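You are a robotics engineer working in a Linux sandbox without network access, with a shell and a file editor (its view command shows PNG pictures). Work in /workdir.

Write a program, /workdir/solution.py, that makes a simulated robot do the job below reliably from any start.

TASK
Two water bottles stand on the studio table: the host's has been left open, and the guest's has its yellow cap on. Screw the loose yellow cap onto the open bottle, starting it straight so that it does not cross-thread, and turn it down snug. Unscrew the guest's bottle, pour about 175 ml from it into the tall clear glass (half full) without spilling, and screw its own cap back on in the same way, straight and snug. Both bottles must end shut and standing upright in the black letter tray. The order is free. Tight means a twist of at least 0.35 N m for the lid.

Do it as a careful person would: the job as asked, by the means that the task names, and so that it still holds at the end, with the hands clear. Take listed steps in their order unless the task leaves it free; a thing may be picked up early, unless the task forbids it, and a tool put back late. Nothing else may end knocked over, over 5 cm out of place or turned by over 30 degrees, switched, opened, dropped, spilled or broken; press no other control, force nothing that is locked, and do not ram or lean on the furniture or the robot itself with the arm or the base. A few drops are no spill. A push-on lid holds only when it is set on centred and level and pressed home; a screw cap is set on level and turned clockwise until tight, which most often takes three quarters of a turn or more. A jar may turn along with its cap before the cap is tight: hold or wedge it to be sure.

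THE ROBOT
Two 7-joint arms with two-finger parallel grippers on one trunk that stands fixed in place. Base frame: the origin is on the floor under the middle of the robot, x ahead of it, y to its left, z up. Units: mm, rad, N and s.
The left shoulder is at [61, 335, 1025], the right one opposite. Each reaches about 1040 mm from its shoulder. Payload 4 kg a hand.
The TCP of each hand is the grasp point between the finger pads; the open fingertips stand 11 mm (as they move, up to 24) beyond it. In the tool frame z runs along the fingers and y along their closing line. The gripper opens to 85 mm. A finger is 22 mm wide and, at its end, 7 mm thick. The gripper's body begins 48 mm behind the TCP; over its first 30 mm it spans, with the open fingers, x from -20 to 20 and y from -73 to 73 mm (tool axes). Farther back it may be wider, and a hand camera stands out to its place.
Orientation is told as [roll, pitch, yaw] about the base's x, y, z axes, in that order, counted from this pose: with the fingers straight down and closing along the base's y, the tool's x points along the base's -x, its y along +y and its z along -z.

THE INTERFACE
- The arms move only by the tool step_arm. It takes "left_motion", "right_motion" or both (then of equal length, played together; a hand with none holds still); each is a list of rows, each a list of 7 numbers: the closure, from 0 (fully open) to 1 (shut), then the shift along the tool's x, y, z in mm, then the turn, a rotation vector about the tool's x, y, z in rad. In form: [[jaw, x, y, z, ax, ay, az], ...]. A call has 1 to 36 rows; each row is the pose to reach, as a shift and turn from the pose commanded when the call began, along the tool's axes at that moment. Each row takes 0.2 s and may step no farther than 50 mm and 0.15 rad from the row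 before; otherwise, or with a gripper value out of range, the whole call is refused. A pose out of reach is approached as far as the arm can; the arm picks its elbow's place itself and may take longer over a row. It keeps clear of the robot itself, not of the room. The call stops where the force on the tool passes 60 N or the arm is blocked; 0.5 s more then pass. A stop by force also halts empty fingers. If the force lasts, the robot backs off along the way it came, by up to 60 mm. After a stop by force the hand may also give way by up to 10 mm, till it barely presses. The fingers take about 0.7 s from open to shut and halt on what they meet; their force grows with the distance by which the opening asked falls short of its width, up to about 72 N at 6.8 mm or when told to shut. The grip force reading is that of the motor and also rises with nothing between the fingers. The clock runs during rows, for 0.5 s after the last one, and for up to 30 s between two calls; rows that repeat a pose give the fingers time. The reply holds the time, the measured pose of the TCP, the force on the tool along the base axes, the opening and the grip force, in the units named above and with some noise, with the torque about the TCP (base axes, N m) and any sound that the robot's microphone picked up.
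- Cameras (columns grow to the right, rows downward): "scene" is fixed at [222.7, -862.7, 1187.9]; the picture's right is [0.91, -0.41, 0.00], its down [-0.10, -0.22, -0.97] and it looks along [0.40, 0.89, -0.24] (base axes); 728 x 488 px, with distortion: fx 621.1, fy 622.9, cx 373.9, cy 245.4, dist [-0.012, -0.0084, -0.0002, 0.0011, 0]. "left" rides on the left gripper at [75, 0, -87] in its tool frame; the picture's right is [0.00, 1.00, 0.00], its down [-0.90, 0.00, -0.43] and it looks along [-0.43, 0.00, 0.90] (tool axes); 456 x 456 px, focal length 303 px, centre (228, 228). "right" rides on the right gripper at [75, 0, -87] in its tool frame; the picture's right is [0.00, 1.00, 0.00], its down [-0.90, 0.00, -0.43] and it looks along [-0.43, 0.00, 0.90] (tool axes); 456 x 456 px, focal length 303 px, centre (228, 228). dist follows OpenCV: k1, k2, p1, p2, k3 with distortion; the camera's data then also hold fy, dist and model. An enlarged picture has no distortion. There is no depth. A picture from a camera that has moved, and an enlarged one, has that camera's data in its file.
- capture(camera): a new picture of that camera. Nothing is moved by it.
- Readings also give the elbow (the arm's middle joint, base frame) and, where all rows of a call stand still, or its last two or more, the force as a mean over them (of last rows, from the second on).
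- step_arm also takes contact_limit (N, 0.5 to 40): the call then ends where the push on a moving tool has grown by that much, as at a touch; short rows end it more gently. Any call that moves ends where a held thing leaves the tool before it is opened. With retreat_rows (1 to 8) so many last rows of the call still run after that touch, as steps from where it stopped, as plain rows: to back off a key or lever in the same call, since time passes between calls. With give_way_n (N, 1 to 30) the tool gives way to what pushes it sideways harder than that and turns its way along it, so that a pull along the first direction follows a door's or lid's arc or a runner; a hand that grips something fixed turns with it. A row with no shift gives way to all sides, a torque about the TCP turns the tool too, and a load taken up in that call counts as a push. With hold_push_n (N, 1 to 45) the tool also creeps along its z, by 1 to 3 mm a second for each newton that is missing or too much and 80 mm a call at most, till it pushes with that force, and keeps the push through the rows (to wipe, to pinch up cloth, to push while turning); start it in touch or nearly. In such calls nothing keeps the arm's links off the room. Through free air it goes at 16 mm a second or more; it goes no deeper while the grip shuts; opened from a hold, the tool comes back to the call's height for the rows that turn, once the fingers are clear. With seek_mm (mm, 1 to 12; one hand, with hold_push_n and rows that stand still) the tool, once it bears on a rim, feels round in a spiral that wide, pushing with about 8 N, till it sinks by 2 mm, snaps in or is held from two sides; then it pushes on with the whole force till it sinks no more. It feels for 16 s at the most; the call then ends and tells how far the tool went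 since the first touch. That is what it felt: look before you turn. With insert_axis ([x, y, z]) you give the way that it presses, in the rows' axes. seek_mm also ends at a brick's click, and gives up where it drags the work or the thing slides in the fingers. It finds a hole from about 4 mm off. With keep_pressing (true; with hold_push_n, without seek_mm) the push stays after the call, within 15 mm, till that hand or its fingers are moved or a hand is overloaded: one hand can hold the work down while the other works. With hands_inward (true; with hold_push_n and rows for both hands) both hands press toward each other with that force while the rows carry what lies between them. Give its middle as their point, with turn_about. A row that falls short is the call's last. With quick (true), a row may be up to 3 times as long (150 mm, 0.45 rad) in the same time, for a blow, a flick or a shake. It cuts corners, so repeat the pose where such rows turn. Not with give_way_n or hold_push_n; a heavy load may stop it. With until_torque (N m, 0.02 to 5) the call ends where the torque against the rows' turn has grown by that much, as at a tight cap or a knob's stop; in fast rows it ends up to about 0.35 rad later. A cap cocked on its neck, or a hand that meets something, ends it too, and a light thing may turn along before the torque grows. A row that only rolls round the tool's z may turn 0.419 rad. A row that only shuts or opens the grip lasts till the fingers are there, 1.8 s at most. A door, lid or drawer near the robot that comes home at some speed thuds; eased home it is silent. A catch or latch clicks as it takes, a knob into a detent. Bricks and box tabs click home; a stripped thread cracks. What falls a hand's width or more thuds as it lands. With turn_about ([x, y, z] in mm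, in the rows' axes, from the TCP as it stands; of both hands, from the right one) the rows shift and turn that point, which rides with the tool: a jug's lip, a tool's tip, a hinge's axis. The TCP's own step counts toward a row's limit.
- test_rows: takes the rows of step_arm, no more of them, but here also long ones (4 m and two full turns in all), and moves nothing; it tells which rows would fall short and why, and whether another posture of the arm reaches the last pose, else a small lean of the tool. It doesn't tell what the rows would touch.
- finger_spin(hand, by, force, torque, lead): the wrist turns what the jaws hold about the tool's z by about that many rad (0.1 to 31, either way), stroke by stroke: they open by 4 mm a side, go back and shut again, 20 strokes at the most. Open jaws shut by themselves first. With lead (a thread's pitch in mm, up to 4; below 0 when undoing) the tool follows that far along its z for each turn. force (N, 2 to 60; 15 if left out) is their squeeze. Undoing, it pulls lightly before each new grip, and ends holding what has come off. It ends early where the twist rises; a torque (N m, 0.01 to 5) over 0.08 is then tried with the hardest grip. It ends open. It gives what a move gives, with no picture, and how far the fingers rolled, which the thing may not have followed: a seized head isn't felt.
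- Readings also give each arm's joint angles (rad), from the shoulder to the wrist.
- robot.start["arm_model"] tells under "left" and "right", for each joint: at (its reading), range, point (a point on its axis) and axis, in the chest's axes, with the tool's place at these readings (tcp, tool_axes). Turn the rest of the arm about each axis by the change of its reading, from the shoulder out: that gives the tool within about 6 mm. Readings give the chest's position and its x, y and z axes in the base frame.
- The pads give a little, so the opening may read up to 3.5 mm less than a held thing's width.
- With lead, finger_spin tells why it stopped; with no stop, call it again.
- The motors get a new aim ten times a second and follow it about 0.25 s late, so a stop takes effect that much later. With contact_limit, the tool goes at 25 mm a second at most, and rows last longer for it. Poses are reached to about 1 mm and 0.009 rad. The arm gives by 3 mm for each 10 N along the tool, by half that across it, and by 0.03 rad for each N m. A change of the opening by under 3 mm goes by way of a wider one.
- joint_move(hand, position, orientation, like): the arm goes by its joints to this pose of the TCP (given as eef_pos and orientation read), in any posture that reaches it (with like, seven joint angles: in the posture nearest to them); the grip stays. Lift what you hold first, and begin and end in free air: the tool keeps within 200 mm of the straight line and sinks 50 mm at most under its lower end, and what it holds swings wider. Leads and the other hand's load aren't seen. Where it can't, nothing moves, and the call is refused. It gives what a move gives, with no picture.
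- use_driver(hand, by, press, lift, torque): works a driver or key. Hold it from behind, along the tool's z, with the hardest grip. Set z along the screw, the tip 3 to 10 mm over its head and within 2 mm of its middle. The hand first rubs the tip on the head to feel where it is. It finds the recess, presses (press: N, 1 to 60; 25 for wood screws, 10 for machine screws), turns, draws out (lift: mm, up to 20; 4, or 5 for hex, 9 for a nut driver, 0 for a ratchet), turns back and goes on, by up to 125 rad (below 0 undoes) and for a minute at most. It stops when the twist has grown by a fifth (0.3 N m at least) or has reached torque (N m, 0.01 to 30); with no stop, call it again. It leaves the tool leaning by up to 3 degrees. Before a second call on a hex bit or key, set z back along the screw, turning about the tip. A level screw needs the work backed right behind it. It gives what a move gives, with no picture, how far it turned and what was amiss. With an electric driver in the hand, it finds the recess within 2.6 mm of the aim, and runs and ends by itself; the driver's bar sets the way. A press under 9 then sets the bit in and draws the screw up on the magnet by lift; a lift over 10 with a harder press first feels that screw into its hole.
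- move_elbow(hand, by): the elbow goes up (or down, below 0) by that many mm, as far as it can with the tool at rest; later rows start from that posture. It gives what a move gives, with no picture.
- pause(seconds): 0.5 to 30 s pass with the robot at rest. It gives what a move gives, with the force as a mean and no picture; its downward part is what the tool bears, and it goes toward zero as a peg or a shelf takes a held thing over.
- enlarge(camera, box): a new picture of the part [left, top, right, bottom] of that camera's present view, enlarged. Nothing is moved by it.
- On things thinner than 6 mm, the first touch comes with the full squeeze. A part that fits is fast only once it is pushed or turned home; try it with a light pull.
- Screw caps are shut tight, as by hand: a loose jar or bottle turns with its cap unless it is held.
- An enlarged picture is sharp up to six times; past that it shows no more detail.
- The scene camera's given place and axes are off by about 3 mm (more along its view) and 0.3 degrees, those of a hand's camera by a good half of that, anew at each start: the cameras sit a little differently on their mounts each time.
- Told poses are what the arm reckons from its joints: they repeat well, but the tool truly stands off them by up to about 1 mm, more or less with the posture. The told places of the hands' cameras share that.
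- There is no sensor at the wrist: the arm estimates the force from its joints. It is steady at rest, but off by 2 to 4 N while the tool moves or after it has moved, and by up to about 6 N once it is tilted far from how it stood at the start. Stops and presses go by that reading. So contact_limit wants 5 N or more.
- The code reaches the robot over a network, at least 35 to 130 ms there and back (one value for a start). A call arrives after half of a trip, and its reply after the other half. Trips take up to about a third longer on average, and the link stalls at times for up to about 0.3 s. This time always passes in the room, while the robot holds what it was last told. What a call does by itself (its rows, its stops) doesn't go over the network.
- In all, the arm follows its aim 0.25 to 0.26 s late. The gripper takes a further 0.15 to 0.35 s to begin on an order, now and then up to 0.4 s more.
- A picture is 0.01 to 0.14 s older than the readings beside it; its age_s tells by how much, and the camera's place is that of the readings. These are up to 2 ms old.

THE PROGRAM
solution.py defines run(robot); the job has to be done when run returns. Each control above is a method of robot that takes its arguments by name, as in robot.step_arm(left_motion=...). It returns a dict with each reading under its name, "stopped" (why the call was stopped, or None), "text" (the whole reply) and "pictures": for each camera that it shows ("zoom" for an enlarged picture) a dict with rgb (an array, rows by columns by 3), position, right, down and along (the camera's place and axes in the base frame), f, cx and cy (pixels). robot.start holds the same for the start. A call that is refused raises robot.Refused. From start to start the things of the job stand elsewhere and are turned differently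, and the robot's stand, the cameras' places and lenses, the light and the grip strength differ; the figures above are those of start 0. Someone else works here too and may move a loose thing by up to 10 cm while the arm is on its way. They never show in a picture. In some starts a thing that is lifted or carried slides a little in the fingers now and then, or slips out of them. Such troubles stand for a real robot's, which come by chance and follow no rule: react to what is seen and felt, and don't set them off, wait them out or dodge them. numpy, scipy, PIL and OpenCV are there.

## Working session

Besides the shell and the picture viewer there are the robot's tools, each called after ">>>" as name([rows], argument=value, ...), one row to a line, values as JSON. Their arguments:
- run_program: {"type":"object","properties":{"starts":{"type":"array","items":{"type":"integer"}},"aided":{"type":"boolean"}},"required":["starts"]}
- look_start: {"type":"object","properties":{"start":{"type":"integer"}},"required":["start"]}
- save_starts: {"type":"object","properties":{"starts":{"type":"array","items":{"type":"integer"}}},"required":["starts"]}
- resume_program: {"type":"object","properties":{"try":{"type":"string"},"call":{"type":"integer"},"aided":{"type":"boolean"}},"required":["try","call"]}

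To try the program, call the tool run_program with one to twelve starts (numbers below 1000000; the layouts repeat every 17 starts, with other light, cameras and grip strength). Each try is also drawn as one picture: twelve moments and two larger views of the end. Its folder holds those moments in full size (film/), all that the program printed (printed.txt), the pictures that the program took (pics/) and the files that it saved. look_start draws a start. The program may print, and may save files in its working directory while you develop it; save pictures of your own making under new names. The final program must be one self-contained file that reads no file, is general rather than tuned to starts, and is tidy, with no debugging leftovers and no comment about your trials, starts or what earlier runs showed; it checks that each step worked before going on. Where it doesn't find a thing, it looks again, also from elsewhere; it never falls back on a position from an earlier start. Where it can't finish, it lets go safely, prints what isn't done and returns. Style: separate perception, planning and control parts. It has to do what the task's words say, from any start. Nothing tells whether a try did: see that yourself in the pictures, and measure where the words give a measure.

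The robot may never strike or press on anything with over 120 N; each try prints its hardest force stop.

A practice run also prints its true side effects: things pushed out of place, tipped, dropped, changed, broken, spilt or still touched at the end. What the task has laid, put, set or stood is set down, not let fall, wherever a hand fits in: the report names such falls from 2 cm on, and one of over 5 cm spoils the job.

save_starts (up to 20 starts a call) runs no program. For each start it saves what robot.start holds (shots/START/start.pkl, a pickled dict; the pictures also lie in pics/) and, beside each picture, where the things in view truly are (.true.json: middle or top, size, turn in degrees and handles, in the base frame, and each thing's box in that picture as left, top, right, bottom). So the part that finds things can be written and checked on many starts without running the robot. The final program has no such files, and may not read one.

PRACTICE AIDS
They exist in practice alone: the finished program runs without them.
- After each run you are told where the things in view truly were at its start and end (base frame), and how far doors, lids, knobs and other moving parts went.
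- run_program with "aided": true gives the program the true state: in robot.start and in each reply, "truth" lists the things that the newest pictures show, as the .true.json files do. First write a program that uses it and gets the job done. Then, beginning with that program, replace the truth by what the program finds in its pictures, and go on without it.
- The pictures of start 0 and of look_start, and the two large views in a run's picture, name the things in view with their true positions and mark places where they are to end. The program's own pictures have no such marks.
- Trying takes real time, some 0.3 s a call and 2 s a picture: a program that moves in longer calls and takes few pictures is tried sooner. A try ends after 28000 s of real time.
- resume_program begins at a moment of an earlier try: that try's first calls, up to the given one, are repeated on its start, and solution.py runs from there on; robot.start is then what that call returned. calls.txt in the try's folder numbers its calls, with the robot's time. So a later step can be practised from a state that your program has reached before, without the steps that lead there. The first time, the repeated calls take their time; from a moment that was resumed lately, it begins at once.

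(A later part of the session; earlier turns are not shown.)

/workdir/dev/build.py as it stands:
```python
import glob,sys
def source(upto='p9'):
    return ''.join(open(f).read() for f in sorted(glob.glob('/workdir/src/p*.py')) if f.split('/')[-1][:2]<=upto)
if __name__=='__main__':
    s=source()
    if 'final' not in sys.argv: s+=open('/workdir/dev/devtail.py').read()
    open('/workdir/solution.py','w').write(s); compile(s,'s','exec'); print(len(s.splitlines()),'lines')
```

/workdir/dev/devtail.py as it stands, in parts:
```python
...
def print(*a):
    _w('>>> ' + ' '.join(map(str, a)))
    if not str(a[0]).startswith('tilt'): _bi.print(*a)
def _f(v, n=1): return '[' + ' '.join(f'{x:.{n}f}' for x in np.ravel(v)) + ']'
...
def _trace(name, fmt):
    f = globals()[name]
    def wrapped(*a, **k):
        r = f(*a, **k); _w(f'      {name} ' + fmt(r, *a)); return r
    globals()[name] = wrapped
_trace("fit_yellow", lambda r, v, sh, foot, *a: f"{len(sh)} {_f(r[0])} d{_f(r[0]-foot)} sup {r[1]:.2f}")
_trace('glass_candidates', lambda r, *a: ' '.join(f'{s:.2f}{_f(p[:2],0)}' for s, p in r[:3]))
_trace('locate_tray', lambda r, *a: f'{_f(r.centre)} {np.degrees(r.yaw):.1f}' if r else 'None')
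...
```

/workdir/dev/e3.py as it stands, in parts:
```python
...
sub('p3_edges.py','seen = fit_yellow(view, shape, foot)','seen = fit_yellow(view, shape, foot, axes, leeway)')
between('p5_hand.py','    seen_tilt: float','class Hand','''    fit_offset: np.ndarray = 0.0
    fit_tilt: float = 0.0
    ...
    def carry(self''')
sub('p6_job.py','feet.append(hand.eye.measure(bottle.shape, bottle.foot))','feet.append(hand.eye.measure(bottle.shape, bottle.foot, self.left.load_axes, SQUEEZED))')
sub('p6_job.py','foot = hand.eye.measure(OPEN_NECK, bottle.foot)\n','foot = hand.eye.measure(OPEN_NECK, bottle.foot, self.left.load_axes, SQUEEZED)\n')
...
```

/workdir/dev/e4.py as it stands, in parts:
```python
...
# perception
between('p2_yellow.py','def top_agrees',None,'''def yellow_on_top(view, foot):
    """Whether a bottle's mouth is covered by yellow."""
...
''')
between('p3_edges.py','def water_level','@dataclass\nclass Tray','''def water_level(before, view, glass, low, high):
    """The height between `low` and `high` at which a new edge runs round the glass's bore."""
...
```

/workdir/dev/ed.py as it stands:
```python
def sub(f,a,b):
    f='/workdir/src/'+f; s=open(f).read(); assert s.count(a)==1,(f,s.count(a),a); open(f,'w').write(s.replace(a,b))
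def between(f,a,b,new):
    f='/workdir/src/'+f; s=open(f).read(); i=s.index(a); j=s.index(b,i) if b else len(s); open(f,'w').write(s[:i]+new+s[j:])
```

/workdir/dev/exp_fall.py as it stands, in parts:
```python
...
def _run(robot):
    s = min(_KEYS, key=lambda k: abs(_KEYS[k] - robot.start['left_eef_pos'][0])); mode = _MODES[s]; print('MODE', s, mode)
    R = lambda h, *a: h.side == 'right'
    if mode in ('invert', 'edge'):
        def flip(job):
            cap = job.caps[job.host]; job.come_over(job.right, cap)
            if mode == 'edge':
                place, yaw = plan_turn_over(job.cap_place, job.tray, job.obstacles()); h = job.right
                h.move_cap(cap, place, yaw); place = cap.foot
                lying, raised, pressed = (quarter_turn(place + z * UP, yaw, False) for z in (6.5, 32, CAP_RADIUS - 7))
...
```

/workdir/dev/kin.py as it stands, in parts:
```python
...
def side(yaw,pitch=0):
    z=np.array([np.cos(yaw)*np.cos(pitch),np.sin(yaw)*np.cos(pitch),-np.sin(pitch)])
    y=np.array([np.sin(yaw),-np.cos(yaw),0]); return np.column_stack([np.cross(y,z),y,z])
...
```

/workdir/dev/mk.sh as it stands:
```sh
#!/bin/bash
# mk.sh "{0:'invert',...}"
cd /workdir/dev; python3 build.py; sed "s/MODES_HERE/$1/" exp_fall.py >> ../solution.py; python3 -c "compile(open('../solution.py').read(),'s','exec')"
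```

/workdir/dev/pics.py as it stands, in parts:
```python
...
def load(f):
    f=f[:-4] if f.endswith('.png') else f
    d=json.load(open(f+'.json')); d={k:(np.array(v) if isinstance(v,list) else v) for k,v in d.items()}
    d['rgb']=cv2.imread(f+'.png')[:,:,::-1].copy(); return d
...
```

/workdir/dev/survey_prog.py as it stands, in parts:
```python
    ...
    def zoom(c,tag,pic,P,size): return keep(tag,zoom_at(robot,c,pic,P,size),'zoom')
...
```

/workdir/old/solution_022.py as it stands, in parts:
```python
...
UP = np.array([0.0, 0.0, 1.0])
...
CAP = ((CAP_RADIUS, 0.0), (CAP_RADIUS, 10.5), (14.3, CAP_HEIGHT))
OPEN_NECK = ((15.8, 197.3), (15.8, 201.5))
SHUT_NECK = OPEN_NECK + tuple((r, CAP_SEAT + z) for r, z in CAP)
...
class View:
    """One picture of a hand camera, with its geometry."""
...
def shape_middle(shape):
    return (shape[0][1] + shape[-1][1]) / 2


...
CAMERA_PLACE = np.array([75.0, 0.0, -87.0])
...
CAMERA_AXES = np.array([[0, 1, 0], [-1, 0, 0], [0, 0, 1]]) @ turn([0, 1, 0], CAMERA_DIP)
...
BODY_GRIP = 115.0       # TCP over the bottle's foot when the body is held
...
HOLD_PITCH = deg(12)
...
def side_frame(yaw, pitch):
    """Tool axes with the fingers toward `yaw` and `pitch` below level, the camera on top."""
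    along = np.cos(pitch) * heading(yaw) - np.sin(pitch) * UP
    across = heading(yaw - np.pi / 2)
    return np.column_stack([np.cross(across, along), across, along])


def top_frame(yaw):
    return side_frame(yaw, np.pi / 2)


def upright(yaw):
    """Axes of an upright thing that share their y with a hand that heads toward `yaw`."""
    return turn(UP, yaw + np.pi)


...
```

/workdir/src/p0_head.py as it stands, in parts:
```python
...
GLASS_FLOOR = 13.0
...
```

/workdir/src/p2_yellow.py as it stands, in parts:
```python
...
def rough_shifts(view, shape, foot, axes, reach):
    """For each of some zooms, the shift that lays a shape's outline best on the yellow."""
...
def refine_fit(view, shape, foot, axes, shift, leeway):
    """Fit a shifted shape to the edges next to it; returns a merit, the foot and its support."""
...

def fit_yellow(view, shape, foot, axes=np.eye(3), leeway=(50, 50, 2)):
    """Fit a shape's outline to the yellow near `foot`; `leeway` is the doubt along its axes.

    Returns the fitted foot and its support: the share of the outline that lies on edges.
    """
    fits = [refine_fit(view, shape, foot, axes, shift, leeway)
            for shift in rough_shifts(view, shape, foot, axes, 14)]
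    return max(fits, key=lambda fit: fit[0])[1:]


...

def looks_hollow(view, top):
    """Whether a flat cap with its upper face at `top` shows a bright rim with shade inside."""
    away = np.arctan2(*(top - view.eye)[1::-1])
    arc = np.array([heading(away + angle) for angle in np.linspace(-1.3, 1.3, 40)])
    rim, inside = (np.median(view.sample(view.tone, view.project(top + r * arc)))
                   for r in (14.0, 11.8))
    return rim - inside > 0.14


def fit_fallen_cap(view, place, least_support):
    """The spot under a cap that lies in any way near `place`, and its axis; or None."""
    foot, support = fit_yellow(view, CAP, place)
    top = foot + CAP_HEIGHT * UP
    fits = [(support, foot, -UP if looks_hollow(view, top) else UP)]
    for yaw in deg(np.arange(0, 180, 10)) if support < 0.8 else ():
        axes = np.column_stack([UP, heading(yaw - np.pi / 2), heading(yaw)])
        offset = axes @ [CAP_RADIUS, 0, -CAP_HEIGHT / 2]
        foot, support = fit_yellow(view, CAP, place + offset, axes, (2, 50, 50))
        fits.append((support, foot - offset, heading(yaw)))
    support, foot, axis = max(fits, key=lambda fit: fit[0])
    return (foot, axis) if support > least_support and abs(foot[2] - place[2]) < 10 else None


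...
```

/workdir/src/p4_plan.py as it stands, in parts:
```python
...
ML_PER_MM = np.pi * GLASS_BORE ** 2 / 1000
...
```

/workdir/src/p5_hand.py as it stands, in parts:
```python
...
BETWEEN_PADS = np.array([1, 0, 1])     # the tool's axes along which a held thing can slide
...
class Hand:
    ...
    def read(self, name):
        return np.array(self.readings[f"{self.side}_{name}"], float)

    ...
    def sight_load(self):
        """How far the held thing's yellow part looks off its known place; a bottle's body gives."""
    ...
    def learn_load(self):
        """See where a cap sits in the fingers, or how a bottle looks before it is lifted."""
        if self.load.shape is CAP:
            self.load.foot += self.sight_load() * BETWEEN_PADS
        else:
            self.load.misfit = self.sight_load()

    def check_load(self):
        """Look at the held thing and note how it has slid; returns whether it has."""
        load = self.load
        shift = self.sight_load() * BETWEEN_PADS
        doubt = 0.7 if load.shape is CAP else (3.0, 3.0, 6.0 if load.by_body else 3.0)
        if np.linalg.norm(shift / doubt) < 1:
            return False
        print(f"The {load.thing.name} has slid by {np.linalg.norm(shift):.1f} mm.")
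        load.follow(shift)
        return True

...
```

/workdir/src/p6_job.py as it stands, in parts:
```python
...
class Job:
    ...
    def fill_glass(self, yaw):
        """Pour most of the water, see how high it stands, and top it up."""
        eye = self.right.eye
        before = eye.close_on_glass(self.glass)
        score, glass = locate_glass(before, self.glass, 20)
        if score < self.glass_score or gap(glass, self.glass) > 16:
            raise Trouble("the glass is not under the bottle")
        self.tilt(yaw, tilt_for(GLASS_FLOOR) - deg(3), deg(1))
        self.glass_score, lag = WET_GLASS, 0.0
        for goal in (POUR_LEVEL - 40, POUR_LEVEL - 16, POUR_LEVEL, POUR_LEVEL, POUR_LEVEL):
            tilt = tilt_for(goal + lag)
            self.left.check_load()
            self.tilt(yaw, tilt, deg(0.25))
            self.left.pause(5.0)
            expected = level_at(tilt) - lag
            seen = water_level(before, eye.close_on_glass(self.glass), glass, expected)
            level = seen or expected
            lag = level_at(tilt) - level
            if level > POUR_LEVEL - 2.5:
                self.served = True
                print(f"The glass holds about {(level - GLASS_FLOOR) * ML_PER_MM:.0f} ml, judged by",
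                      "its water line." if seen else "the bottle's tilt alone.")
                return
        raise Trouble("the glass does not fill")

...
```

View /tmp/m.png

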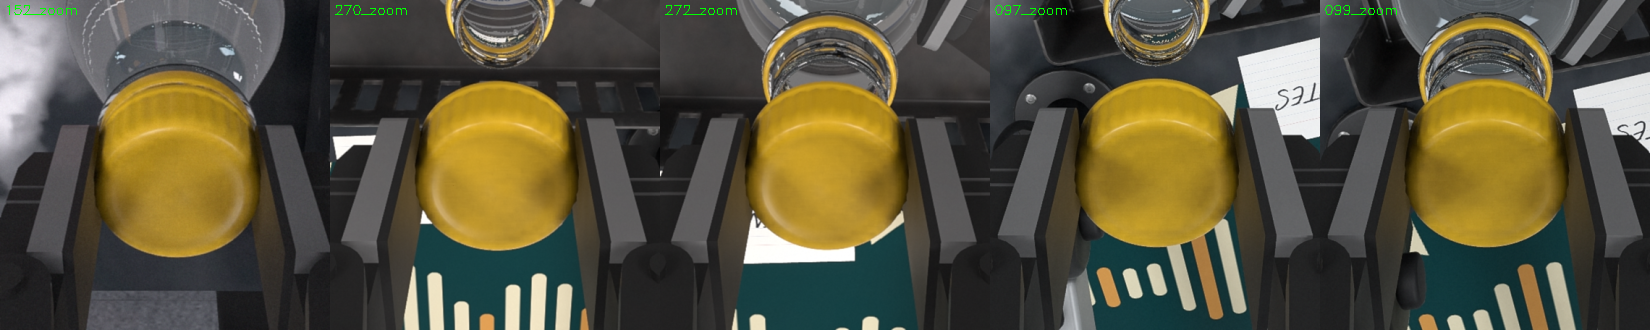

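```bash
cd /workdir/dev; cat > /tmp/e.py <<'EOF'
import sys; sys.path.insert(0,'/workdir/dev')
from ed import *
between('p2_yellow.py','def fit_yellow','def looks_hollow','''def yellow_fits(view, shape, foot, axes, leeway):
    return [refine_fit(view, shape, foot, axes, shift, leeway)
            for shift in rough_shifts(view, shape, foot, axes, 14)]


def best_of(fits):
    return max(fits, key=lambda fit: fit[0])[1:]


def fit_yellow(view, shape, foot, axes=np.eye(3), leeway=(50, 50, 2)):
    """Fit a shape's outline to the yellow near `foot`; `leeway` is the doubt along its axes.

    Returns the fitted foot and its support: the share of the outline that lies on edges.
    """
    return best_of(yellow_fits(view, shape, foot, axes, leeway))


def fit_held(view, shape, foot, axes):
    """The foot of a held thing that may have slid from `foot`, or None if it is not seen."""
    free = 1.0 if shape is OPEN_NECK else 0.66  # the share of its outline that no pad darkens
    leeway = (50, 50, 12)
    fits = [refine_fit(view, shape, foot, axes, np.zeros(3), leeway)]
    _, near, near_support = fits[0]
    for drop in (0, 8, -6, 20, 40):
        fits += yellow_fits(view, shape, foot - drop * axes[:, 2], axes, leeway)
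        seen, support = best_of(fits)
        if support > 0.8 * free and np.linalg.norm(seen - foot) < 2:
            break
    if shape is OPEN_NECK and near_support > max(support - 0.1, 0.62):
        return near     # a glint on the ring can pass for a slide, so a tie counts as none
    return seen if support > 0.62 * free else None


''')
sub('p2_yellow.py','''    support, foot, axis = max(fits, key=lambda fit: fit[0])
''','''    support, foot, axis = max(fits, key=lambda fit: fit[0])
''')
between('p5_hand.py','''        if self.load.shape is CAP:
            self.load.foot += self''','    def check_load','''        load, shift = self.load, self.sight_load()
        real = shift * BETWEEN_PADS * (load.shape is CAP)
        load.foot, load.misfit = load.foot + real, shift - real

''')
EOF
python3 /tmp/e.py; cat > t_h10.py <<'EOF'
import build,pics,glob,sys,json,time,pickle,collections
old={}; exec(open('/workdir/old/solution_022.py').read(),old)
exec(build.source('p6'))
from multiprocessing import Pool
np.set_printoptions(precision=1,suppress=True)
top=top_frame(0).T@upright(0); side=side_frame(0,HOLD_PITCH).T@upright(0)
def box(point):
    local=CAMERA_AXES@(point-CAMERA_PLACE); px=227.5+303*local[:2]/local[2]; half=32*303/local[2]; return px,half
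def files():
    out=[]
    for f in sorted(glob.glob('/workdir/runs/02[02]_*/pics/*zoom.json')):
        j=json.load(open(f))
        if abs(j['f']-933.7)<60 and abs(j['cx']-243)<25 and abs(j['cy']-74)<40 and -0.92<j['along'][2]<-0.88:
            n=int(f.split('/')[-1].split('_')[0])
            out.append(f[:-5])
    return out
SL=[(0,0),(0,2),(0,4),(0,7),(0,12),(2.5,0),(-3,2)]
def one(f):
    v=View(pics.load(f),CAMERA_PLACE,CAMERA_AXES)
    def allfits(shape,foot): return sum((yellow_fits(v,shape,foot-d*top[:,2],top,(50,50,12)) for d in (0,8,-6)),[])
    a=max(allfits(CAP,np.array([0,0,26.])),key=lambda x:x[0]); b=max(allfits(SHUT_NECK,np.array([0,0,227.])),key=lambda x:x[0])
    name,(m,T,su)=('CAP',a) if a[0]>b[0] else ('SHUT_NECK',b)
    res=[]
    for dx,dz in SL:
        known=T-[dx,0,dz]
        o=old['fit_held'](v,old[name],known*[1,name!='CAP',1],top); n=fit_held(v,globals()[name],known,top)
        res.append([99 if r is None else float(np.linalg.norm((r-T)*[1,0,1])) for r in (o,n)])
    return f,name,m,T,np.array(res)
if __name__=='__main__':
    fs=files()[::2]+['/workdir/runs/022_start2002/pics/272_zoom']; print(len(fs)); t=time.time()
    R=Pool(2).map(one,fs,1); pickle.dump(R,open('/tmp/h10.pkl','wb')); print(time.time()-t)
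    for name in ('CAP','SHUT_NECK'):
        E=np.array([r[4] for r in R if r[1]==name]); print(name,len(E))
        for k,s in enumerate(SL): print('  slide',s,'wrong old/new',(E[:,k]>1.5).sum(0))
    for r in R:
        if (r[4][:,1]>1.5).any(): print(r[0][14:],r[1],round(r[2],2),r[3],r[4][:,1])
EOF
OMP_NUM_THREADS=1 timeout 570 python3 t_h10.py
```

```text
114
556.8830056190491
CAP 90
  slide (0, 0) wrong old/new [0 0]
  slide (0, 2) wrong old/new [0 0]
  slide (0, 4) wrong old/new [0 0]
  slide (0, 7) wrong old/new [0 0]
  slide (0, 12) wrong old/new [0 0]
  slide (2.5, 0) wrong old/new [0 0]
  slide (-3, 2) wrong old/new [0 0]
SHUT_NECK 24
  slide (0, 0) wrong old/new [0 0]
  slide (0, 2) wrong old/new [0 0]
  slide (0, 4) wrong old/new [0 0]
  slide (0, 7) wrong old/new [0 0]
  slide (0, 12) wrong old/new [0 0]
  slide (2.5, 0) wrong old/new [0 0]
  slide (-3, 2) wrong old/new [0 0]
```

```bash
cd /workdir/dev; cat > t_h11.py <<'EOF'
import build,pics,glob,sys,json,time,pickle,collections
old={}; exec(open('/workdir/old/solution_022.py').read(),old)
exec(build.source('p6'))
from multiprocessing import Pool
np.set_printoptions(precision=1,suppress=True)
top=top_frame(0).T@upright(0); side=side_frame(0,HOLD_PITCH).T@upright(0)
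def cap(seed):
    rng=np.random.default_rng(seed)
    v=View(pics.load('/workdir/runs/022_start2002/pics/272_zoom'),CAMERA_PLACE,CAMERA_AXES)
    T=np.array([-1.26,-1.74,27.61]); known=T+rng.normal(0,[0.5,0.2,0.7])
    o=old['fit_held'](v,old['CAP'],known+[0,rng.normal(0,0.8),0],top); n=fit_held(v,CAP,known,top)
    return [np.linalg.norm((r-T)*[1,0,1])>1.5 for r in (o,n)]
foot0=side_frame(0,HOLD_PITCH).T@(-BODY_GRIP*UP)
local=CAMERA_AXES@(foot0+shape_middle(OPEN_NECK)*side[:,2]-CAMERA_PLACE)
def files():
    out=[]
    for f in sorted(glob.glob('/workdir/runs/02[02]_*/pics/*zoom.json')):
        j=json.load(open(f)); half=32*303/local[2]
        if abs(j['f']/ (303*456/(2*half))-1)<0.06 and abs(j['cx']-228)<40: out.append(f[:-5])
    return out
def neck(f):
    v=View(pics.load(f),CAMERA_PLACE,CAMERA_AXES); ax=side*[1,0.95,1]
    T=old['fit_held'](v,old['OPEN_NECK'],foot0,ax)
    if T is None: return f,None,None
    res=[]
    for d in (0,8,16,30):
        known=T+d*side[:,2]
        res.append([99 if r is None else float(np.linalg.norm((r-T)*[1,0,1])) for r in (old['fit_held'](v,old['OPEN_NECK'],known,ax),fit_held(v,OPEN_NECK,known,ax))])
    return f,T-foot0,np.array(res)
if __name__=='__main__':
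    print('cap wrong old/new',np.sum(Pool(2).map(cap,range(60)),0))
    fs=files(); print(len(fs),local); fs=fs[::max(1,len(fs)//90)]
    R=[r for r in Pool(2).map(neck,fs,1) if r[1] is not None]; E=np.array([r[2] for r in R]); print(len(R),(E>4).sum(0))
    for r in R:
        if (r[2]>4).any(): print(r[0][14:],r[1],r[2].T.tolist())
EOF
OMP_NUM_THREADS=1 timeout 570 python3 t_h11.py
```

```text
cap wrong old/new [25  0]
399 [  0.  -36.7  59.4]
100 [[ 1  1]
 [ 5  5]
 [ 7  5]
 [11 10]]
020_start1004/pics/054_zoom [3.6 1.7 2.3] [[0.162045582504955, 0.3685568026864653, 0.36848985127274586, 0.34092615417916344], [0.162045582504955, 5.6823269787628545, 0.36848985127274586, 1.6782640295244156]]
020_start1004/pics/248_zoom [-0.5 -0.  -5.6] [[0.0005986871943292992, 0.0010608237535403402, 0.14860458119087094, 99.0], [0.0005986871943292992, 0.0010608237535403402, 0.14860458119087094, 99.0]]
020_start1006/pics/170_zoom [-0.6 -0.8 -3.2] [[0.0028882836030150578, 5.678819139837275, 5.678597222174737, 5.67841049382427], [0.0028882836030150578, 5.678635540355237, 5.678597222174737, 5.67841049382427]]
020_start1007/pics/040_zoom [3.2 0.5 3.8] [[1.9537424152916893, 1.8230137860142805, 30.065468044858978, 2.411836005018492], [1.9537424152916893, 1.8230137860142805, 30.065468044858978, 2.411836005018492]]
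020_start1009/pics/228_zoom [-2.6  0.5 -3.1] [[0.00595207631128226, 0.011025907977330157, 0.009763934618451283, 5.035819502918038], [0.00595207631128226, 0.010247171368597732, 0.009763934618451283, 5.035819502918038]]
020_start1009/pics/255_zoom [-2.6 -0.3 -2.7] [[0.07208799581397023, 0.09188963663568865, 122.67624965414002, 0.0829220460000031], [0.07208799581397023, 0.09188963663568865, 0.043286930063032594, 0.0829220460000031]]
020_start1011/pics/050_zoom [ 1.4 -3.5  1.4] [[0.03936671695858157, 4.603616526204481, 0.0033790536491818857, 0.07741454426718915], [0.03936671695858157, 4.603616526204481, 0.0033790536491818857, 0.07741454426718915]]
020_start1011/pics/193_zoom [ 2.2 -2.2 -3.8] [[0.033255723441035424, 0.018750458556354085, 0.017114219529319716, 0.000570909882728208], [0.033255723441035424, 0.018750458556354085, 34.79705434459622, 0.000570909882728208]]
020_start1013/pics/227_zoom [-0.6 -0.9 -2.5] [[0.03009196477950572, 0.019012990308703875, 0.0010622044683843972, 16.982413393628317], [0.03009196477950572, 0.019012990308703875, 0.0010622044683843972, 16.982413393628317]]
022_start2001/pics/204_zoom [-0.2 -0.  -2.3] [[0.004007761245659231, 0.00909601457875521, 0.0038528368884274077, 8.208291607164407], [0.004007761245659231, 0.00909601457875521, 0.0038528368884274077, 8.208291607164407]]
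022_start2001/pics/229_zoom [-0.1 -0.6  0.4] [[0.0014985689077331194, 3.1959712658122257, 3.2197868408221115, 99.0], [0.0014985689077331194, 3.1959712658122257, 3.2197868408221115, 99.0]]
022_start2002/pics/229_zoom [-1.3  0.7  1.9] [[0.02948819353100825, 4.2400338234910215, 4.241532087631102, 1.3311639715995618], [0.02948819353100825, 4.193340348063473, 4.241532087631102, 1.3311639715995618]]
022_start2004/pics/168_zoom [ 0.9  0.3 -3.8] [[5.731506728329732, 5.7327867595245, 0.04744541559346253, 5.731809206225243], [5.731506728329732, 5.7327867595245, 0.04744541559346253, 5.731809206225243]]
022_start2007/pics/052_zoom [ 2.3  0.6 -3.3] [[0.0027108362180192445, 0.044266228443817654, 36.8053058955797, 0.017944261213251097], [0.0027108362180192445, 0.044266228443817654, 0.04426529232827821, 0.017944261213251097]]
022_start2008/pics/193_zoom [ 0.  -2.6 -2.3] [[0.002328142892868654, 0.0035465196299517415, 0.00019263171881432517, 9.60315876497099], [0.002328142892868654, 0.0035465196299517415, 0.00019263171881432517, 9.60315876497099]]
022_start2009/pics/172_zoom [-2.4 -0.7 -2.2] [[0.0345401017186655, 8.885513446286353, 8.882471949572805, 8.885183020937088], [0.0345401017186655, 0.036706766114486734, 0.016459295600914123, 0.02082086859099346]]
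022_start2010/pics/039_zoom [1.5 1.3 1.5] [[0.0008107740834873592, 0.0009671483840745761, 60.371805841642484, 0.011279214933443311], [0.0008107740834873592, 0.0009671483840745761, 60.371805841642484, 0.011279214933443311]]
022_start2011/pics/243_zoom [ 0.5  0.3 -3.1] [[0.040282152065966755, 0.04044501620425385, 0.00221090595595555, 4.88018745832784], [0.040282152065966755, 0.04044501620425385, 0.00221090595595555, 4.88018745832784]]
022_start2012/pics/246_zoom [-2. -0. -3.] [[0.0637017793605418, 0.060447379552277955, 0.07022042423915092, 99.0], [0.0637017793605418, 0.060447379552277955, 0.07022042423915092, 99.0]]
```

```bash
cd /workdir/dev; sed -i "s/_trace('glass_candidates', lambda r, \*a: ' '.join(f'{s:.2f}{_f(p\[:2\],0)}' for s, p in r\[:3\]))/&/" devtail.py; cat >> devtail.py <<'EOF'
_trace("fit_held", lambda r, v, sh, foot, *a: f"{len(sh)} " + (f"d{_f(r-foot)}" if r is not None else "None"))
EOF
./mk.sh "{16:'none',13:'glass',14:'moved',10:'glass',12:'watch',3:'late',0:'moved',5:'hover2'}"; awk 'length>100' ../src/*.py
```

```text
1932 lines
        """The exact foot of the glass if it stands within `reach` of one of some places, or None."""
                print(f"The glass holds about {(level - GLASS_FLOOR) * ML_PER_MM:.0f} ml, judged by",
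```

```bash
cd /workdir/dev; cat > /tmp/e.py <<'EOF'
import sys; sys.path.insert(0,'/workdir/dev')
from ed import *
sub('p3_edges.py','"""The exact foot of the glass if it stands within `reach` of one of some places, or None."""','"""The exact foot of the glass if it stands within `reach` of any of `places`, or None."""')
sub('p6_job.py','''                self.served = True
                print(f"The glass holds about {(level - GLASS_FLOOR) * ML_PER_MM:.0f} ml, judged by",
''','''                self.served, volume = True, (level - GLASS_FLOOR) * ML_PER_MM
                print(f"The glass holds about {volume:.0f} ml, judged by",
''')
EOF
python3 /tmp/e.py; sed -i 's/mode = _MODES\[s\]/mode = _MODES.get(s, "none")/' exp_fall.py; ./mk.sh "{13:'glass',14:'moved',10:'glass',12:'watch',3:'late',0:'moved',5:'hover2'}"; awk 'length>100' ../src/*.py; cat ../runs/023_start2005/pics/000_left.json ../runs/023_start305/pics/000_left.json | cut -c1-60
```

```text
1932 lines
{"position": [279.2, 126.3, 1277.8], "right": [-0.0018, 1.0,
```

>>> run_program(starts=[2005,13,14,10,12,3,0,5], aided=true)

```text
start 2005: the program ran to its end; ended at 664 s after 810 calls; force stops 0; side effects: none; picture: runs/024_start2005/film.png
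truly, at the start (base frame, mm): water bottle middle [468.0, -305.0, 856.0], turned 91.0 degrees; letter tray middle [470.0, 0.0, 782.0], turned 0.0 degrees; water bottle middle [534.0, 218.0, 856.0], turned -2.0 degrees; tall glass middle [390.0, 465.0, 825.0], turned 97.0 degrees; lid middle [534.0, 218.0, 960.0], turned -2.0 degrees; host boom swivel middle [664.0, -187.0, 847.0], turned to -0.0 degrees (shut 0.0, open 40.0); lid middle [400.0, -270.0, 756.0], turned -90.0 degrees
truly, at the end (base frame, mm): water bottle middle [468.0, -305.0, 856.0], turned 91.0 degrees; letter tray middle [470.0, 0.0, 782.0], turned 0.0 degrees; water bottle middle [534.0, 218.0, 856.0], turned -2.0 degrees; tall glass middle [390.0, 465.0, 825.0], turned 97.0 degrees; lid middle [534.0, 218.0, 960.0], turned -2.0 degrees; guest boom swivel middle [654.0, 171.0, 847.0], turned to -0.0 degrees (shut 0.0, open 40.0)
truly, parts that move: host boom swivel turns from 0 (shut) to 40 (open) degrees: -0 at the start, -0 to -0 on the way, -0 at the end; guest boom swivel turns from 0 (shut) to 40 (open) degrees: -0 at the start, -0 to -0 on the way, -0 at the end; dial turns from 0 (shut) to 355 (open) degrees: 0 at the start, 0 to 0 on the way, 0 at the end; guest fader slides from 0 (shut) to 60 (open) mm: 60 at the start, 60 to 60 on the way, 60 at the end; host fader slides from 0 (shut) to 60 (open) mm: 60 at the start, 60 to 60 on the way, 60 at the end; guest mute button slides from 0 (shut) to 2 (open) mm: -0 at the start, -0 to -0 on the way, -0 at the end; host mute button slides from 0 (shut) to 2 (open) mm: -0 at the start, -0 to -0 on the way, -0 at the end; guest gain knob turns from 0 (shut) to 270 (open) degrees: 135 at the start, 135 to 135 on the way, 135 at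 the end
MODE 16 none
Trouble: not everything that the job needs is in sight.
Trouble: not everything that the job needs is in sight.
Trouble: not everything that the job needs is in sight.
Trouble: not everything that the job needs is in sight.
Trouble: not everything that the job needs is in sight.
Trouble: not everything that the job needs is in sight.
Trouble: not everything that the job needs is in sight.
Trouble: not everything that the job needs is in sight.
Trouble: not everything that the job needs is in sight.
Trouble: not everything that the job needs is in sight.
Not done: the glass is not poured; the host's bottle has not been shut snug; the host's bottle is not in the tray; the guest's bottle is not in the tray; the bottles could not be checked.

start 13: the program ran to its end; ended at 490 s after 296 calls; force stops 0; side effects: none; picture: runs/024_start13/film.png
truly, at the start (base frame, mm): water bottle middle [533.0, -377.0, 856.0], turned 102.0 degrees; letter tray middle [520.0, -100.0, 782.0], turned 0.0 degrees; water bottle middle [612.0, 142.0, 856.0], turned 81.0 degrees; tall glass middle [474.0, 277.0, 825.0], turned 75.0 degrees; lid middle [612.0, 142.0, 960.0], turned 81.0 degrees; guest boom swivel middle [704.0, 71.0, 847.0], turned to -0.0 degrees (shut 0.0, open 40.0); lid middle [450.0, -370.0, 756.0], turned -90.0 degrees
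truly, at the end (base frame, mm): water bottle middle [571.0, -201.0, 860.0], turned 114.0 degrees; letter tray middle [520.0, -100.0, 782.0], turned 0.0 degrees; water bottle middle [521.0, -49.0, 860.0], turned 83.0 degrees; tall glass middle [474.0, 277.0, 825.0], turned 75.0 degrees; lid middle [571.0, -201.0, 964.0], turned -161.0 degrees
truly, parts that move: guest boom swivel turns from 0 (shut) to 40 (open) degrees: -0 at the start, -0 to -0 on the way, -0 at the end; dial turns from 0 (shut) to 355 (open) degrees: 0 at the start, 0 to 0 on the way, 0 at the end; host boom swivel turns from 0 (shut) to 40 (open) degrees: -0 at the start, -0 to -0 on the way, -0 at the end; host boom arm turns from 0 (shut) to 45 (open) degrees: -0 at the start, -0 to -0 on the way, -0 at the end; guest fader slides from 0 (shut) to 60 (open) mm: 60 at the start, 60 to 60 on the way, 60 at the end; guest mute button slides from 0 (shut) to 2 (open) mm: -0 at the start, -0 to -0 on the way, -0 at the end; guest gain knob turns from 0 (shut) to 270 (open) degrees: 135 at the start, 135 to 135 on the way, 135 at the end; guest boom arm turns from 0 (shut) to 45 (open) degrees: -0 at the start, -0 to -0 on the way, -0 at the end
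MODE 13 glass
The host's bottle is shut: 272 degrees, 0.66 N m.
INJECT before bring_to_glass
The glass has been moved.
The glass holds about 178 ml, judged by its water line.
The guest's bottle is shut: 258 degrees, 0.51 N m.
The job is done.

start 14: the program ran to its end; ended at 542 s after 348 calls; force stops 0; side effects: none; picture: runs/024_start14/film.png
truly, at the start (base frame, mm): water bottle middle [597.0, -369.0, 856.0], turned -9.0 degrees; letter tray middle [498.0, -112.0, 782.0], turned 13.0 degrees; water bottle middle [506.0, 152.0, 856.0], turned -91.0 degrees; tall glass middle [459.0, 442.0, 825.0], turned 129.0 degrees; lid middle [506.0, 152.0, 960.0], turned -91.0 degrees; guest boom swivel middle [704.0, 71.0, 847.0], turned to -0.0 degrees (shut 0.0, open 40.0)
truly, at the end (base frame, mm): water bottle middle [571.0, -198.0, 860.0], turned -1.0 degrees; letter tray middle [498.0, -112.0, 782.0], turned 13.0 degrees; water bottle middle [482.0, -37.0, 860.0], turned -90.0 degrees; tall glass middle [459.0, 442.0, 825.0], turned 129.0 degrees; lid middle [571.0, -198.0, 964.0], turned -117.0 degrees; lid middle [482.0, -37.0, 964.0], turned -52.0 degrees
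truly, parts that move: guest boom swivel turns from 0 (shut) to 40 (open) degrees: -0 at the start, -0 to -0 on the way, -0 at the end; dial turns from 0 (shut) to 355 (open) degrees: 0 at the start, 0 to 0 on the way, 0 at the end; host boom swivel turns from 0 (shut) to 40 (open) degrees: -0 at the start, -0 to -0 on the way, -0 at the end; host boom arm turns from 0 (shut) to 45 (open) degrees: -0 at the start, -0 to -0 on the way, -0 at the end; guest fader slides from 0 (shut) to 60 (open) mm: 60 at the start, 60 to 60 on the way, 60 at the end; guest gain knob turns from 0 (shut) to 270 (open) degrees: 135 at the start, 135 to 135 on the way, 135 at the end; guest mute button slides from 0 (shut) to 2 (open) mm: -0 at the start, -0 to -0 on the way, -0 at the end; guest boom arm turns from 0 (shut) to 45 (open) degrees: -0 at the start, -0 to -0 on the way, -0 at the end
MODE 14 moved
INJECT after survey
The tray has been moved.
The host's bottle is 92 mm from where it was.
The host's cap is 92 mm from where it was.
The host's bottle is shut: 272 degrees, 0.69 N m.
The guest's bottle is 92 mm from where it was.
The guest's bottle has slid by 6.2 mm.
The glass holds about 177 ml, judged by its water line.
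The guest's bottle is shut: 261 degrees, 0.65 N m.
The job is done.

start 10: the program ran to its end; ended at 533 s after 312 calls; force stops 0; side effects: none; picture: runs/024_start10/film.png
truly, at the start (base frame, mm): water bottle middle [549.0, -305.0, 856.0], turned -131.0 degrees; letter tray middle [520.0, -50.0, 782.0], turned 0.0 degrees; water bottle middle [516.0, 206.0, 856.0], turned -6.0 degrees; tall glass middle [572.0, 373.0, 825.0], turned -115.0 degrees; lid middle [516.0, 206.0, 960.0], turned -6.0 degrees; guest boom swivel middle [704.0, 121.0, 847.0], turned to -0.0 degrees (shut 0.0, open 40.0); lid middle [450.0, -320.0, 756.0], turned -90.0 degrees; host boom swivel middle [714.0, -237.0, 847.0], turned to -0.0 degrees (shut 0.0, open 40.0)
truly, at the end (base frame, mm): water bottle middle [569.0, -149.0, 860.0], turned -111.0 degrees; letter tray middle [520.0, -50.0, 782.0], turned 0.0 degrees; water bottle middle [521.0, 27.0, 860.0], turned -8.0 degrees; tall glass middle [572.0, 373.0, 825.0], turned -115.0 degrees; lid middle [569.0, -149.0, 964.0], turned 120.0 degrees
truly, parts that move: guest boom swivel turns from 0 (shut) to 40 (open) degrees: -0 at the start, -0 to -0 on the way, -0 at the end; host boom swivel turns from 0 (shut) to 40 (open) degrees: -0 at the start, -0 to -0 on the way, -0 at the end; dial turns from 0 (shut) to 355 (open) degrees: 0 at the start, 0 to 0 on the way, 0 at the end; guest fader slides from 0 (shut) to 60 (open) mm: 60 at the start, 60 to 60 on the way, 60 at the end; guest mute button slides from 0 (shut) to 2 (open) mm: -0 at the start, -0 to -0 on the way, -0 at the end; guest gain knob turns from 0 (shut) to 270 (open) degrees: 135 at the start, 135 to 135 on the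 way, 135 at the end; host boom arm turns from 0 (shut) to 45 (open) degrees: -0 at the start, -0 to -0 on the way, -0 at the end; guest boom arm turns from 0 (shut) to 45 (open) degrees: -0 at the start, -0 to -0 on the way, -0 at the end
MODE 10 glass
The host's bottle has slid by 34.0 mm.
Trouble: the host's bottle is sliding out of the left hand.
The host's bottle is 27 mm from where it was.
The host's bottle is shut: 273 degrees, 0.62 N m.
INJECT before bring_to_glass
The glass has been moved.
The glass holds about 169 ml, judged by its water line.
The guest's cap has slid by 2.0 mm.
The guest's bottle is shut: 260 degrees, 0.54 N m.
The job is done.

start 12: the program ran to its end; ended at 1292 s after 579 calls; force stops 0; side effects: none; picture: runs/024_start12/film.png
truly, at the start (base frame, mm): water bottle middle [605.0, -293.0, 856.0], turned -30.0 degrees; letter tray middle [520.0, 0.0, 782.0], turned 0.0 degrees; water bottle middle [487.0, 261.0, 856.0], turned -134.0 degrees; tall glass middle [517.0, 515.0, 825.0], turned -51.0 degrees; lid middle [487.0, 261.0, 960.0], turned -134.0 degrees; lid middle [450.0, -270.0, 756.0], turned -90.0 degrees; host boom swivel middle [714.0, -187.0, 847.0], turned to -0.0 degrees (shut 0.0, open 40.0)
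truly, at the end (base frame, mm): water bottle middle [572.0, -97.0, 860.0], turned -4.0 degrees; letter tray middle [520.0, 0.0, 782.0], turned 0.0 degrees; water bottle middle [505.0, 50.0, 860.0], turned -120.0 degrees; tall glass middle [517.0, 515.0, 825.0], turned -51.0 degrees
truly, parts that move: host boom swivel turns from 0 (shut) to 40 (open) degrees: -0 at the start, -0 to -0 on the way, -0 at the end; dial turns from 0 (shut) to 355 (open) degrees: 0 at the start, 0 to 0 on the way, 0 at the end; host boom arm turns from 0 (shut) to 45 (open) degrees: -0 at the start, -0 to -0 on the way, -0 at the end; guest fader slides from 0 (shut) to 60 (open) mm: 60 at the start, 60 to 60 on the way, 60 at the end; guest mute button slides from 0 (shut) to 2 (open) mm: -0 at the start, -0 to -0 on the way, -0 at the end; guest gain knob turns from 0 (shut) to 270 (open) degrees: 135 at the start, 135 to 135 on the way, 135 at the end; guest boom swivel turns from 0 (shut) to 40 (open) degrees: -0 at the start, -0 to -0 on the way, -0 at the end; host mute button slides from 0 (shut) to 2 (open) mm: -0 at the start, -0 to -0 on the way, -0 at the end
MODE 12 watch
The host's bottle is shut: 272 degrees, 0.81 N m.
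INJECT after tilt
Trouble: the guest's cap slipped out of the right hand.
Trouble: the guest's cap slipped out of the right hand.
Trouble: the guest's cap slipped out of the right hand.
Trouble: the guest's cap slipped out of the right hand.
The glass holds about 178 ml, judged by its water line.
The guest's cap has slid by 5.9 mm.
The guest's bottle is shut: 262 degrees, 0.59 N m.
The job is done.

start 3: the program ran to its end; ended at 591 s after 345 calls; force stops 0; side effects: none; picture: runs/024_start3/film.png
truly, at the start (base frame, mm): water bottle middle [584.0, -368.0, 856.0], turned 15.0 degrees; letter tray middle [570.0, -50.0, 782.0], turned 0.0 degrees; water bottle middle [657.0, 201.0, 856.0], turned 175.0 degrees; tall glass middle [452.0, 237.0, 825.0], turned -3.0 degrees; lid middle [657.0, 201.0, 960.0], turned 175.0 degrees; lid middle [500.0, -320.0, 756.0], turned -90.0 degrees; guest boom swivel middle [754.0, 121.0, 847.0], turned to -0.0 degrees (shut 0.0, open 40.0)
truly, at the end (base frame, mm): water bottle middle [621.0, -151.0, 860.0], turned 34.0 degrees; letter tray middle [570.0, -50.0, 782.0], turned 0.0 degrees; water bottle middle [570.0, 0.0, 860.0], turned 173.0 degrees; tall glass middle [452.0, 237.0, 825.0], turned -3.0 degrees
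truly, parts that move: guest boom swivel turns from 0 (shut) to 40 (open) degrees: -0 at the start, -0 to -0 on the way, -0 at the end; host boom swivel turns from 0 (shut) to 40 (open) degrees: -0 at the start, -0 to -0 on the way, -0 at the end; guest gain knob turns from 0 (shut) to 270 (open) degrees: 135 at the start, 135 to 135 on the way, 135 at the end; host gain knob turns from 0 (shut) to 270 (open) degrees: 135 at the start, 135 to 135 on the way, 135 at the end; guest fader slides from 0 (shut) to 60 (open) mm: 60 at the start, 60 to 60 on the way, 60 at the end; guest mute button slides from 0 (shut) to 2 (open) mm: -0 at the start, -0 to -0 on the way, -0 at the end; host fader slides from 0 (shut) to 60 (open) mm: 60 at the start, 60 to 60 on the way, 60 at the end; host boom arm turns from 0 (shut) to 45 (open) degrees: -0 at the start, -0 to -0 on the way, -0 at the end
MODE 3 late
INJECT after home_in
Trouble: the host's bottle is not in front of the left hand.
The host's bottle is 77 mm from where it was.
INJECT after home_in
Trouble: the host's cap is not under the right hand.
The host's cap is 71 mm from where it was.
The host's cap has slid by 2.2 mm.
The host's bottle is shut: 272 degrees, 0.57 N m.
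INJECT after home_in
Trouble: the guest's bottle is not under the left hand.
The guest's bottle is 68 mm from where it was.
The glass holds about 173 ml, judged by its water line.
The guest's cap has slid by 3.6 mm.
The guest's cap has slid by 0.8 mm.
The guest's bottle is shut: 258 degrees, 0.58 N m.
The job is done.

start 0: the program ran to its end; ended at 746 s after 418 calls; force stops 0; side effects: none; picture: runs/024_start0/film.png
truly, at the start (base frame, mm): water bottle middle [648.0, -359.0, 856.0], turned 138.0 degrees; letter tray middle [570.0, -50.0, 782.0], turned 0.0 degrees; water bottle middle [537.0, 204.0, 856.0], turned -65.0 degrees; tall glass middle [626.0, 311.0, 825.0], turned 60.0 degrees; lid middle [537.0, 204.0, 960.0], turned -65.0 degrees; guest boom swivel middle [754.0, 121.0, 847.0], turned to -0.0 degrees (shut 0.0, open 40.0)
truly, at the end (base frame, mm): water bottle middle [616.0, -154.0, 860.0], turned 152.0 degrees; letter tray middle [570.0, -50.0, 782.0], turned 0.0 degrees; water bottle middle [544.0, -6.0, 860.0], turned -64.0 degrees; tall glass middle [626.0, 311.0, 825.0], turned 60.0 degrees
truly, parts that move: guest boom swivel turns from 0 (shut) to 40 (open) degrees: -0 at the start, -0 to -0 on the way, -0 at the end; dial turns from 0 (shut) to 355 (open) degrees: 0 at the start, 0 to 0 on the way, 0 at the end; host boom swivel turns from 0 (shut) to 40 (open) degrees: -0 at the start, -0 to -0 on the way, -0 at the end; guest fader slides from 0 (shut) to 60 (open) mm: 60 at the start, 60 to 60 on the way, 60 at the end; host boom arm turns from 0 (shut) to 45 (open) degrees: -0 at the start, -0 to -0 on the way, -0 at the end; guest mute button slides from 0 (shut) to 2 (open) mm: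 -0 at the start, -0 to -0 on the way, -0 at the end; guest gain knob turns from 0 (shut) to 270 (open) degrees: 135 at the start, 135 to 135 on the way, 135 at the end; host fader slides from 0 (shut) to 60 (open) mm: 60 at the start, 60 to 60 on the way, 60 at the end
MODE 0 moved
INJECT after survey
The tray has been moved.
The host's bottle is 94 mm from where it was.
The host's cap is 91 mm from where it was.
Trouble: the host's cap slipped out of the right hand.
The host's cap has slid by 2.4 mm.
The host's bottle is shut: 270 degrees, 0.62 N m.
The guest's bottle is 91 mm from where it was.
The glass holds about 177 ml, judged by its water line.
The guest's cap has slid by 1.4 mm.
The guest's bottle is shut: 260 degrees, 0.66 N m.
The job is done.

start 5: the program ran to its end; ended at 909 s after 505 calls; force stops 0; side effects: water/cap was dropped, not set down; picture: runs/024_start5/film.png
truly, at the start (base frame, mm): water bottle middle [499.0, -348.0, 856.0], turned 90.0 degrees; letter tray middle [470.0, -50.0, 782.0], turned 0.0 degrees; water bottle middle [431.0, 191.0, 856.0], turned -111.0 degrees; tall glass middle [491.0, 319.0, 825.0], turned -110.0 degrees; lid middle [431.0, 191.0, 960.0], turned -111.0 degrees; guest boom swivel middle [654.0, 121.0, 847.0], turned to -0.0 degrees (shut 0.0, open 40.0); sticky notes middle [680.0, 235.0, 755.0], turned -84.0 degrees
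truly, at the end (base frame, mm): water bottle middle [513.0, -151.0, 860.0], turned 110.0 degrees; letter tray middle [469.0, -51.0, 782.0], turned 0.0 degrees; water bottle middle [416.0, -51.0, 860.0], turned -127.0 degrees; tall glass middle [491.0, 319.0, 825.0], turned -110.0 degrees; lid middle [513.0, -151.0, 964.0], turned 116.0 degrees; lid middle [416.0, -51.0, 964.0], turned -174.0 degrees
truly, parts that move: guest boom swivel turns from 0 (shut) to 40 (open) degrees: -0 at the start, -0 to -0 on the way, -0 at the end; dial turns from 0 (shut) to 355 (open) degrees: 0 at the start, 0 to 0 on the way, 0 at the end; host boom swivel turns from 0 (shut) to 40 (open) degrees: -0 at the start, -0 to -0 on the way, -0 at the end; guest fader slides from 0 (shut) to 60 (open) mm: 60 at the start, 60 to 60 on the way, 60 at the end; guest mute button slides from 0 (shut) to 2 (open) mm: -0 at the start, -0 to -0 on the way, -0 at the end; guest gain knob turns from 0 (shut) to 270 (open) degrees: 135 at the start, 135 to 135 on the way, 135 at the end; host boom arm turns from 0 (shut) to 45 (open) degrees: -0 at the start, -0 to -0 on the way, -0 at the end; host fader slides from 0 (shut) to 60 (open) mm: 60 at the start, 60 to 60 on the way, 60 at the end
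MODE 5 hover2
The host's bottle has slid by 32.0 mm.
Trouble: the host's bottle is sliding out of the left hand.
The host's bottle is 16 mm from where it was.
The host's bottle is shut: 275 degrees, 0.50 N m.
The glass holds about 179 ml, judged by its water line.
INJECT before check_load
Trouble: the guest's cap slipped out of the right hand.
The guest's bottle is shut: 255 degrees, 0.55 N m.
The job is done.
```

```bash
cd /workdir/runs; head -110 024_start2005/log.txt | cut -c1-170 | grep -vE "pause|enlarge" | head -90
```

```text
>>> MODE 16 none
1 _run/__init__/<genexpr>/__init__/__init__/wide capture
      TRUE water bottle [468.0, -305.0, 856.0] tilt 0 yaw 91.0
      TRUE letter tray [470.0, 0.0, 782.0] tilt 0 yaw 0.0
      TRUE water bottle [534.0, 218.0, 856.0] tilt 0 yaw -2.0
      TRUE tall glass [390.0, 465.0, 825.0] tilt 0 yaw 97.0
      TRUE lid [534.0, 218.0, 960.0] tilt 0 yaw -2.0
      TRUE lid [400.0, -270.0, 756.0] tilt 0 yaw -90.0
2 _run/__init__/<genexpr>/__init__/__init__/wide capture
3 _run/persist/survey/swing/try_swing joint_move L p[370.1 129.8 1189.9] F[-1 0 1] Mz0.13 w85.2 g0 q[0.8 -0.2 -0.0 1.8 0.4 1.1 -0.8] t10/14
4 _run/persist/survey/wide capture
      fit_yellow 2 [533.6 220.1 749.5] d[-1.7 -0.9 -0.5] sup 0.93
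      fit_yellow 2 [398.1 -127.2 749.7] d[5.9 0.3 -0.3] sup 0.25
      fit_yellow 5 [534.0 220.3 748.3] d[1.8 1.2 -1.7] sup 0.99
      fit_yellow 3 [398.5 -267.1 749.1] d[0.2 -0.8 -0.9] sup 1.00
10 _run/persist/survey/swing/try_swing joint_move R p[370.1 -130.5 1190.5] F[0 4 1] Mz-0.40 w85.2 g0 q[0.9 -0.2 -0.0 1.8 0.4 1.1 -0.8] t23/33
11 _run/persist/survey/wide capture
      fit_yellow 2 [469.8 -305.2 747.0] d[0.2 -0.8 -3.0] sup 1.00
14 _run/persist/survey/go step_arm L p[370.7 420.1 1189.4] F[-1 0 -0] Mz0.04 w85.2 g0 q[0.8 -0.6 0.6 1.9 0.5 1.2 -0.3] t27/41
15 _run/persist/survey/wide capture
16 _run/persist/survey/go step_arm R p[370.6 -420.1 1189.6] F[3 3 2] Mz-0.30 w85.2 g0 q[0.8 -0.6 0.6 1.9 0.5 1.2 -0.3] t30/45
17 _run/persist/survey/wide capture
      locate_tray [467.5 2.5 750.0] 0.0
      glass_candidates 0.39[470 -304] 0.31[530 222] 0.23[798 -248]
      glass_candidates 0.17[681 67] 0.10[729 62] 0.00[635 103]
      glass_candidates 0.20[711 134] 0.11[723 183] 0.08[716 96]
      glass_candidates 0.18[769 228] 0.16[798 228] 0.10[766 280]
      glass_candidates 0.22[602 312] 0.06[589 377] 0.03[554 376]
      glass_candidates 0.63[387 466] 0.10[361 518] 0.10[423 422]
      glass_candidates 0.24[699 226] 0.17[699 278] 0.13[659 187]
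      glass_candidates 0.13[316 157] 0.13[260 179] 0.10[330 190]
      glass_candidates 0.29[661 300] 0.15[610 281] 0.12[658 348]
      glass_candidates 0.21[604 418] 0.11[550 387] 0.05[597 335]
      glass_candidates 0.29[691 282] 0.15[743 313] 0.00[722 242]
      glass_candidates 0.03[298 106] 0.02[244 132] 0.00[277 70]
      glass_candidates 0.20[782 121] 0.12[817 153]
31 _run/persist/survey/go step_arm L p[329.8 279.8 1189.2] F[1 1 1] Mz-0.04 w85.2 g0 q[0.6 -0.6 -0.0 2.1 0.5 1.1 -0.7] t39/70
32 _run/persist/survey/wide capture
33 _run/persist/survey/go step_arm R p[330.9 -279.8 1190.5] F[2 1 0] Mz-0.12 w85.2 g0 q[0.6 -0.6 -0.0 2.0 0.5 1.1 -0.7] t40/73
34 _run/persist/survey/wide capture
      glass_candidates 0.39[471 -304] 0.34[528 222] 0.30[812 -78]
      glass_candidates 0.36[811 -62] 0.09[763 -53] 0.08[821 -126]
      glass_candidates 0.30[913 110] 0.08[889 44] 0.00[959 45]
      glass_candidates 0.26[807 145] 0.06[786 91] 0.02[789 194]
      glass_candidates 0.24[483 562] 0.12[519 612] 0.08[536 537]
      glass_candidates 0.26[807 30] 0.05[835 -24]
      glass_candidates 0.17[796 245] 0.16[818 272] 0.16[765 240]
      glass_candidates 0.36[389 464] 0.13[424 419] 0.13[340 443]
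      glass_candidates 0.22[700 228] 0.16[660 175] 0.15[731 180]
      glass_candidates 0.25[677 44] 0.09[735 37] 0.07[666 95]
      glass_candidates 0.12[605 644] 0.07[546 649] 0.06[574 596]
      glass_candidates 0.27[685 -34] 0.15[679 16] 0.15[688 -76]
      glass_candidates 0.22[685 -77] 0.14[680 -34] 0.11[643 -81]
      glass_candidates 0.24[608 -0] 0.14[557 -25] 0.08[646 -46]
      glass_candidates 0.21[696 116] 0.10[704 167] 0.00[738 64]
      glass_candidates 0.05[705 -122] 0.03[663 -110] 0.00[731 -169]
51 _run/persist/survey/go step_arm L p[399.3 620.1 1189.0] F[0 -0 -0] Mz0.07 w85.2 g0 q[1.0 -0.8 1.0 1.6 0.7 1.3 0.0] t48/93
52 _run/persist/survey/wide capture
53 _run/persist/survey/go step_arm R p[400.5 -619.5 1189.4] F[2 2 0] Mz-0.20 w85.2 g0 q[1.1 -0.8 1.0 1.6 0.7 1.3 0.0] t52/98
54 _run/persist/survey/wide capture
      glass_candidates 0.35[471 -304] 0.33[526 224] 0.30[812 -78]
      glass_candidates 0.35[459 752] 0.09[510 715] 0.09[407 784]
      glass_candidates 0.37[388 471] 0.13[397 421] 0.12[429 513]
      glass_candidates 0.25[516 629] 0.13[499 683] 0.06[582 589]
      glass_candidates 0.21[659 298] 0.07[610 315] 0.07[670 351]
60 _run/persist/survey/go step_arm L p[480.6 399.7 1189.7] F[-1 1 -1] Mz0.11 w85.2 g0 q[1.4 -0.4 1.2 1.6 0.4 1.3 -0.2] t58/112
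61 _run/persist/survey/wide capture
62 _run/persist/survey/go step_arm R p[479.9 -399.6 1189.7] F[-0 1 1] Mz-0.09 w85.2 g0 q[1.4 -0.4 1.2 1.6 0.4 1.3 -0.2] t60/116
63 _run/persist/survey/wide capture
```

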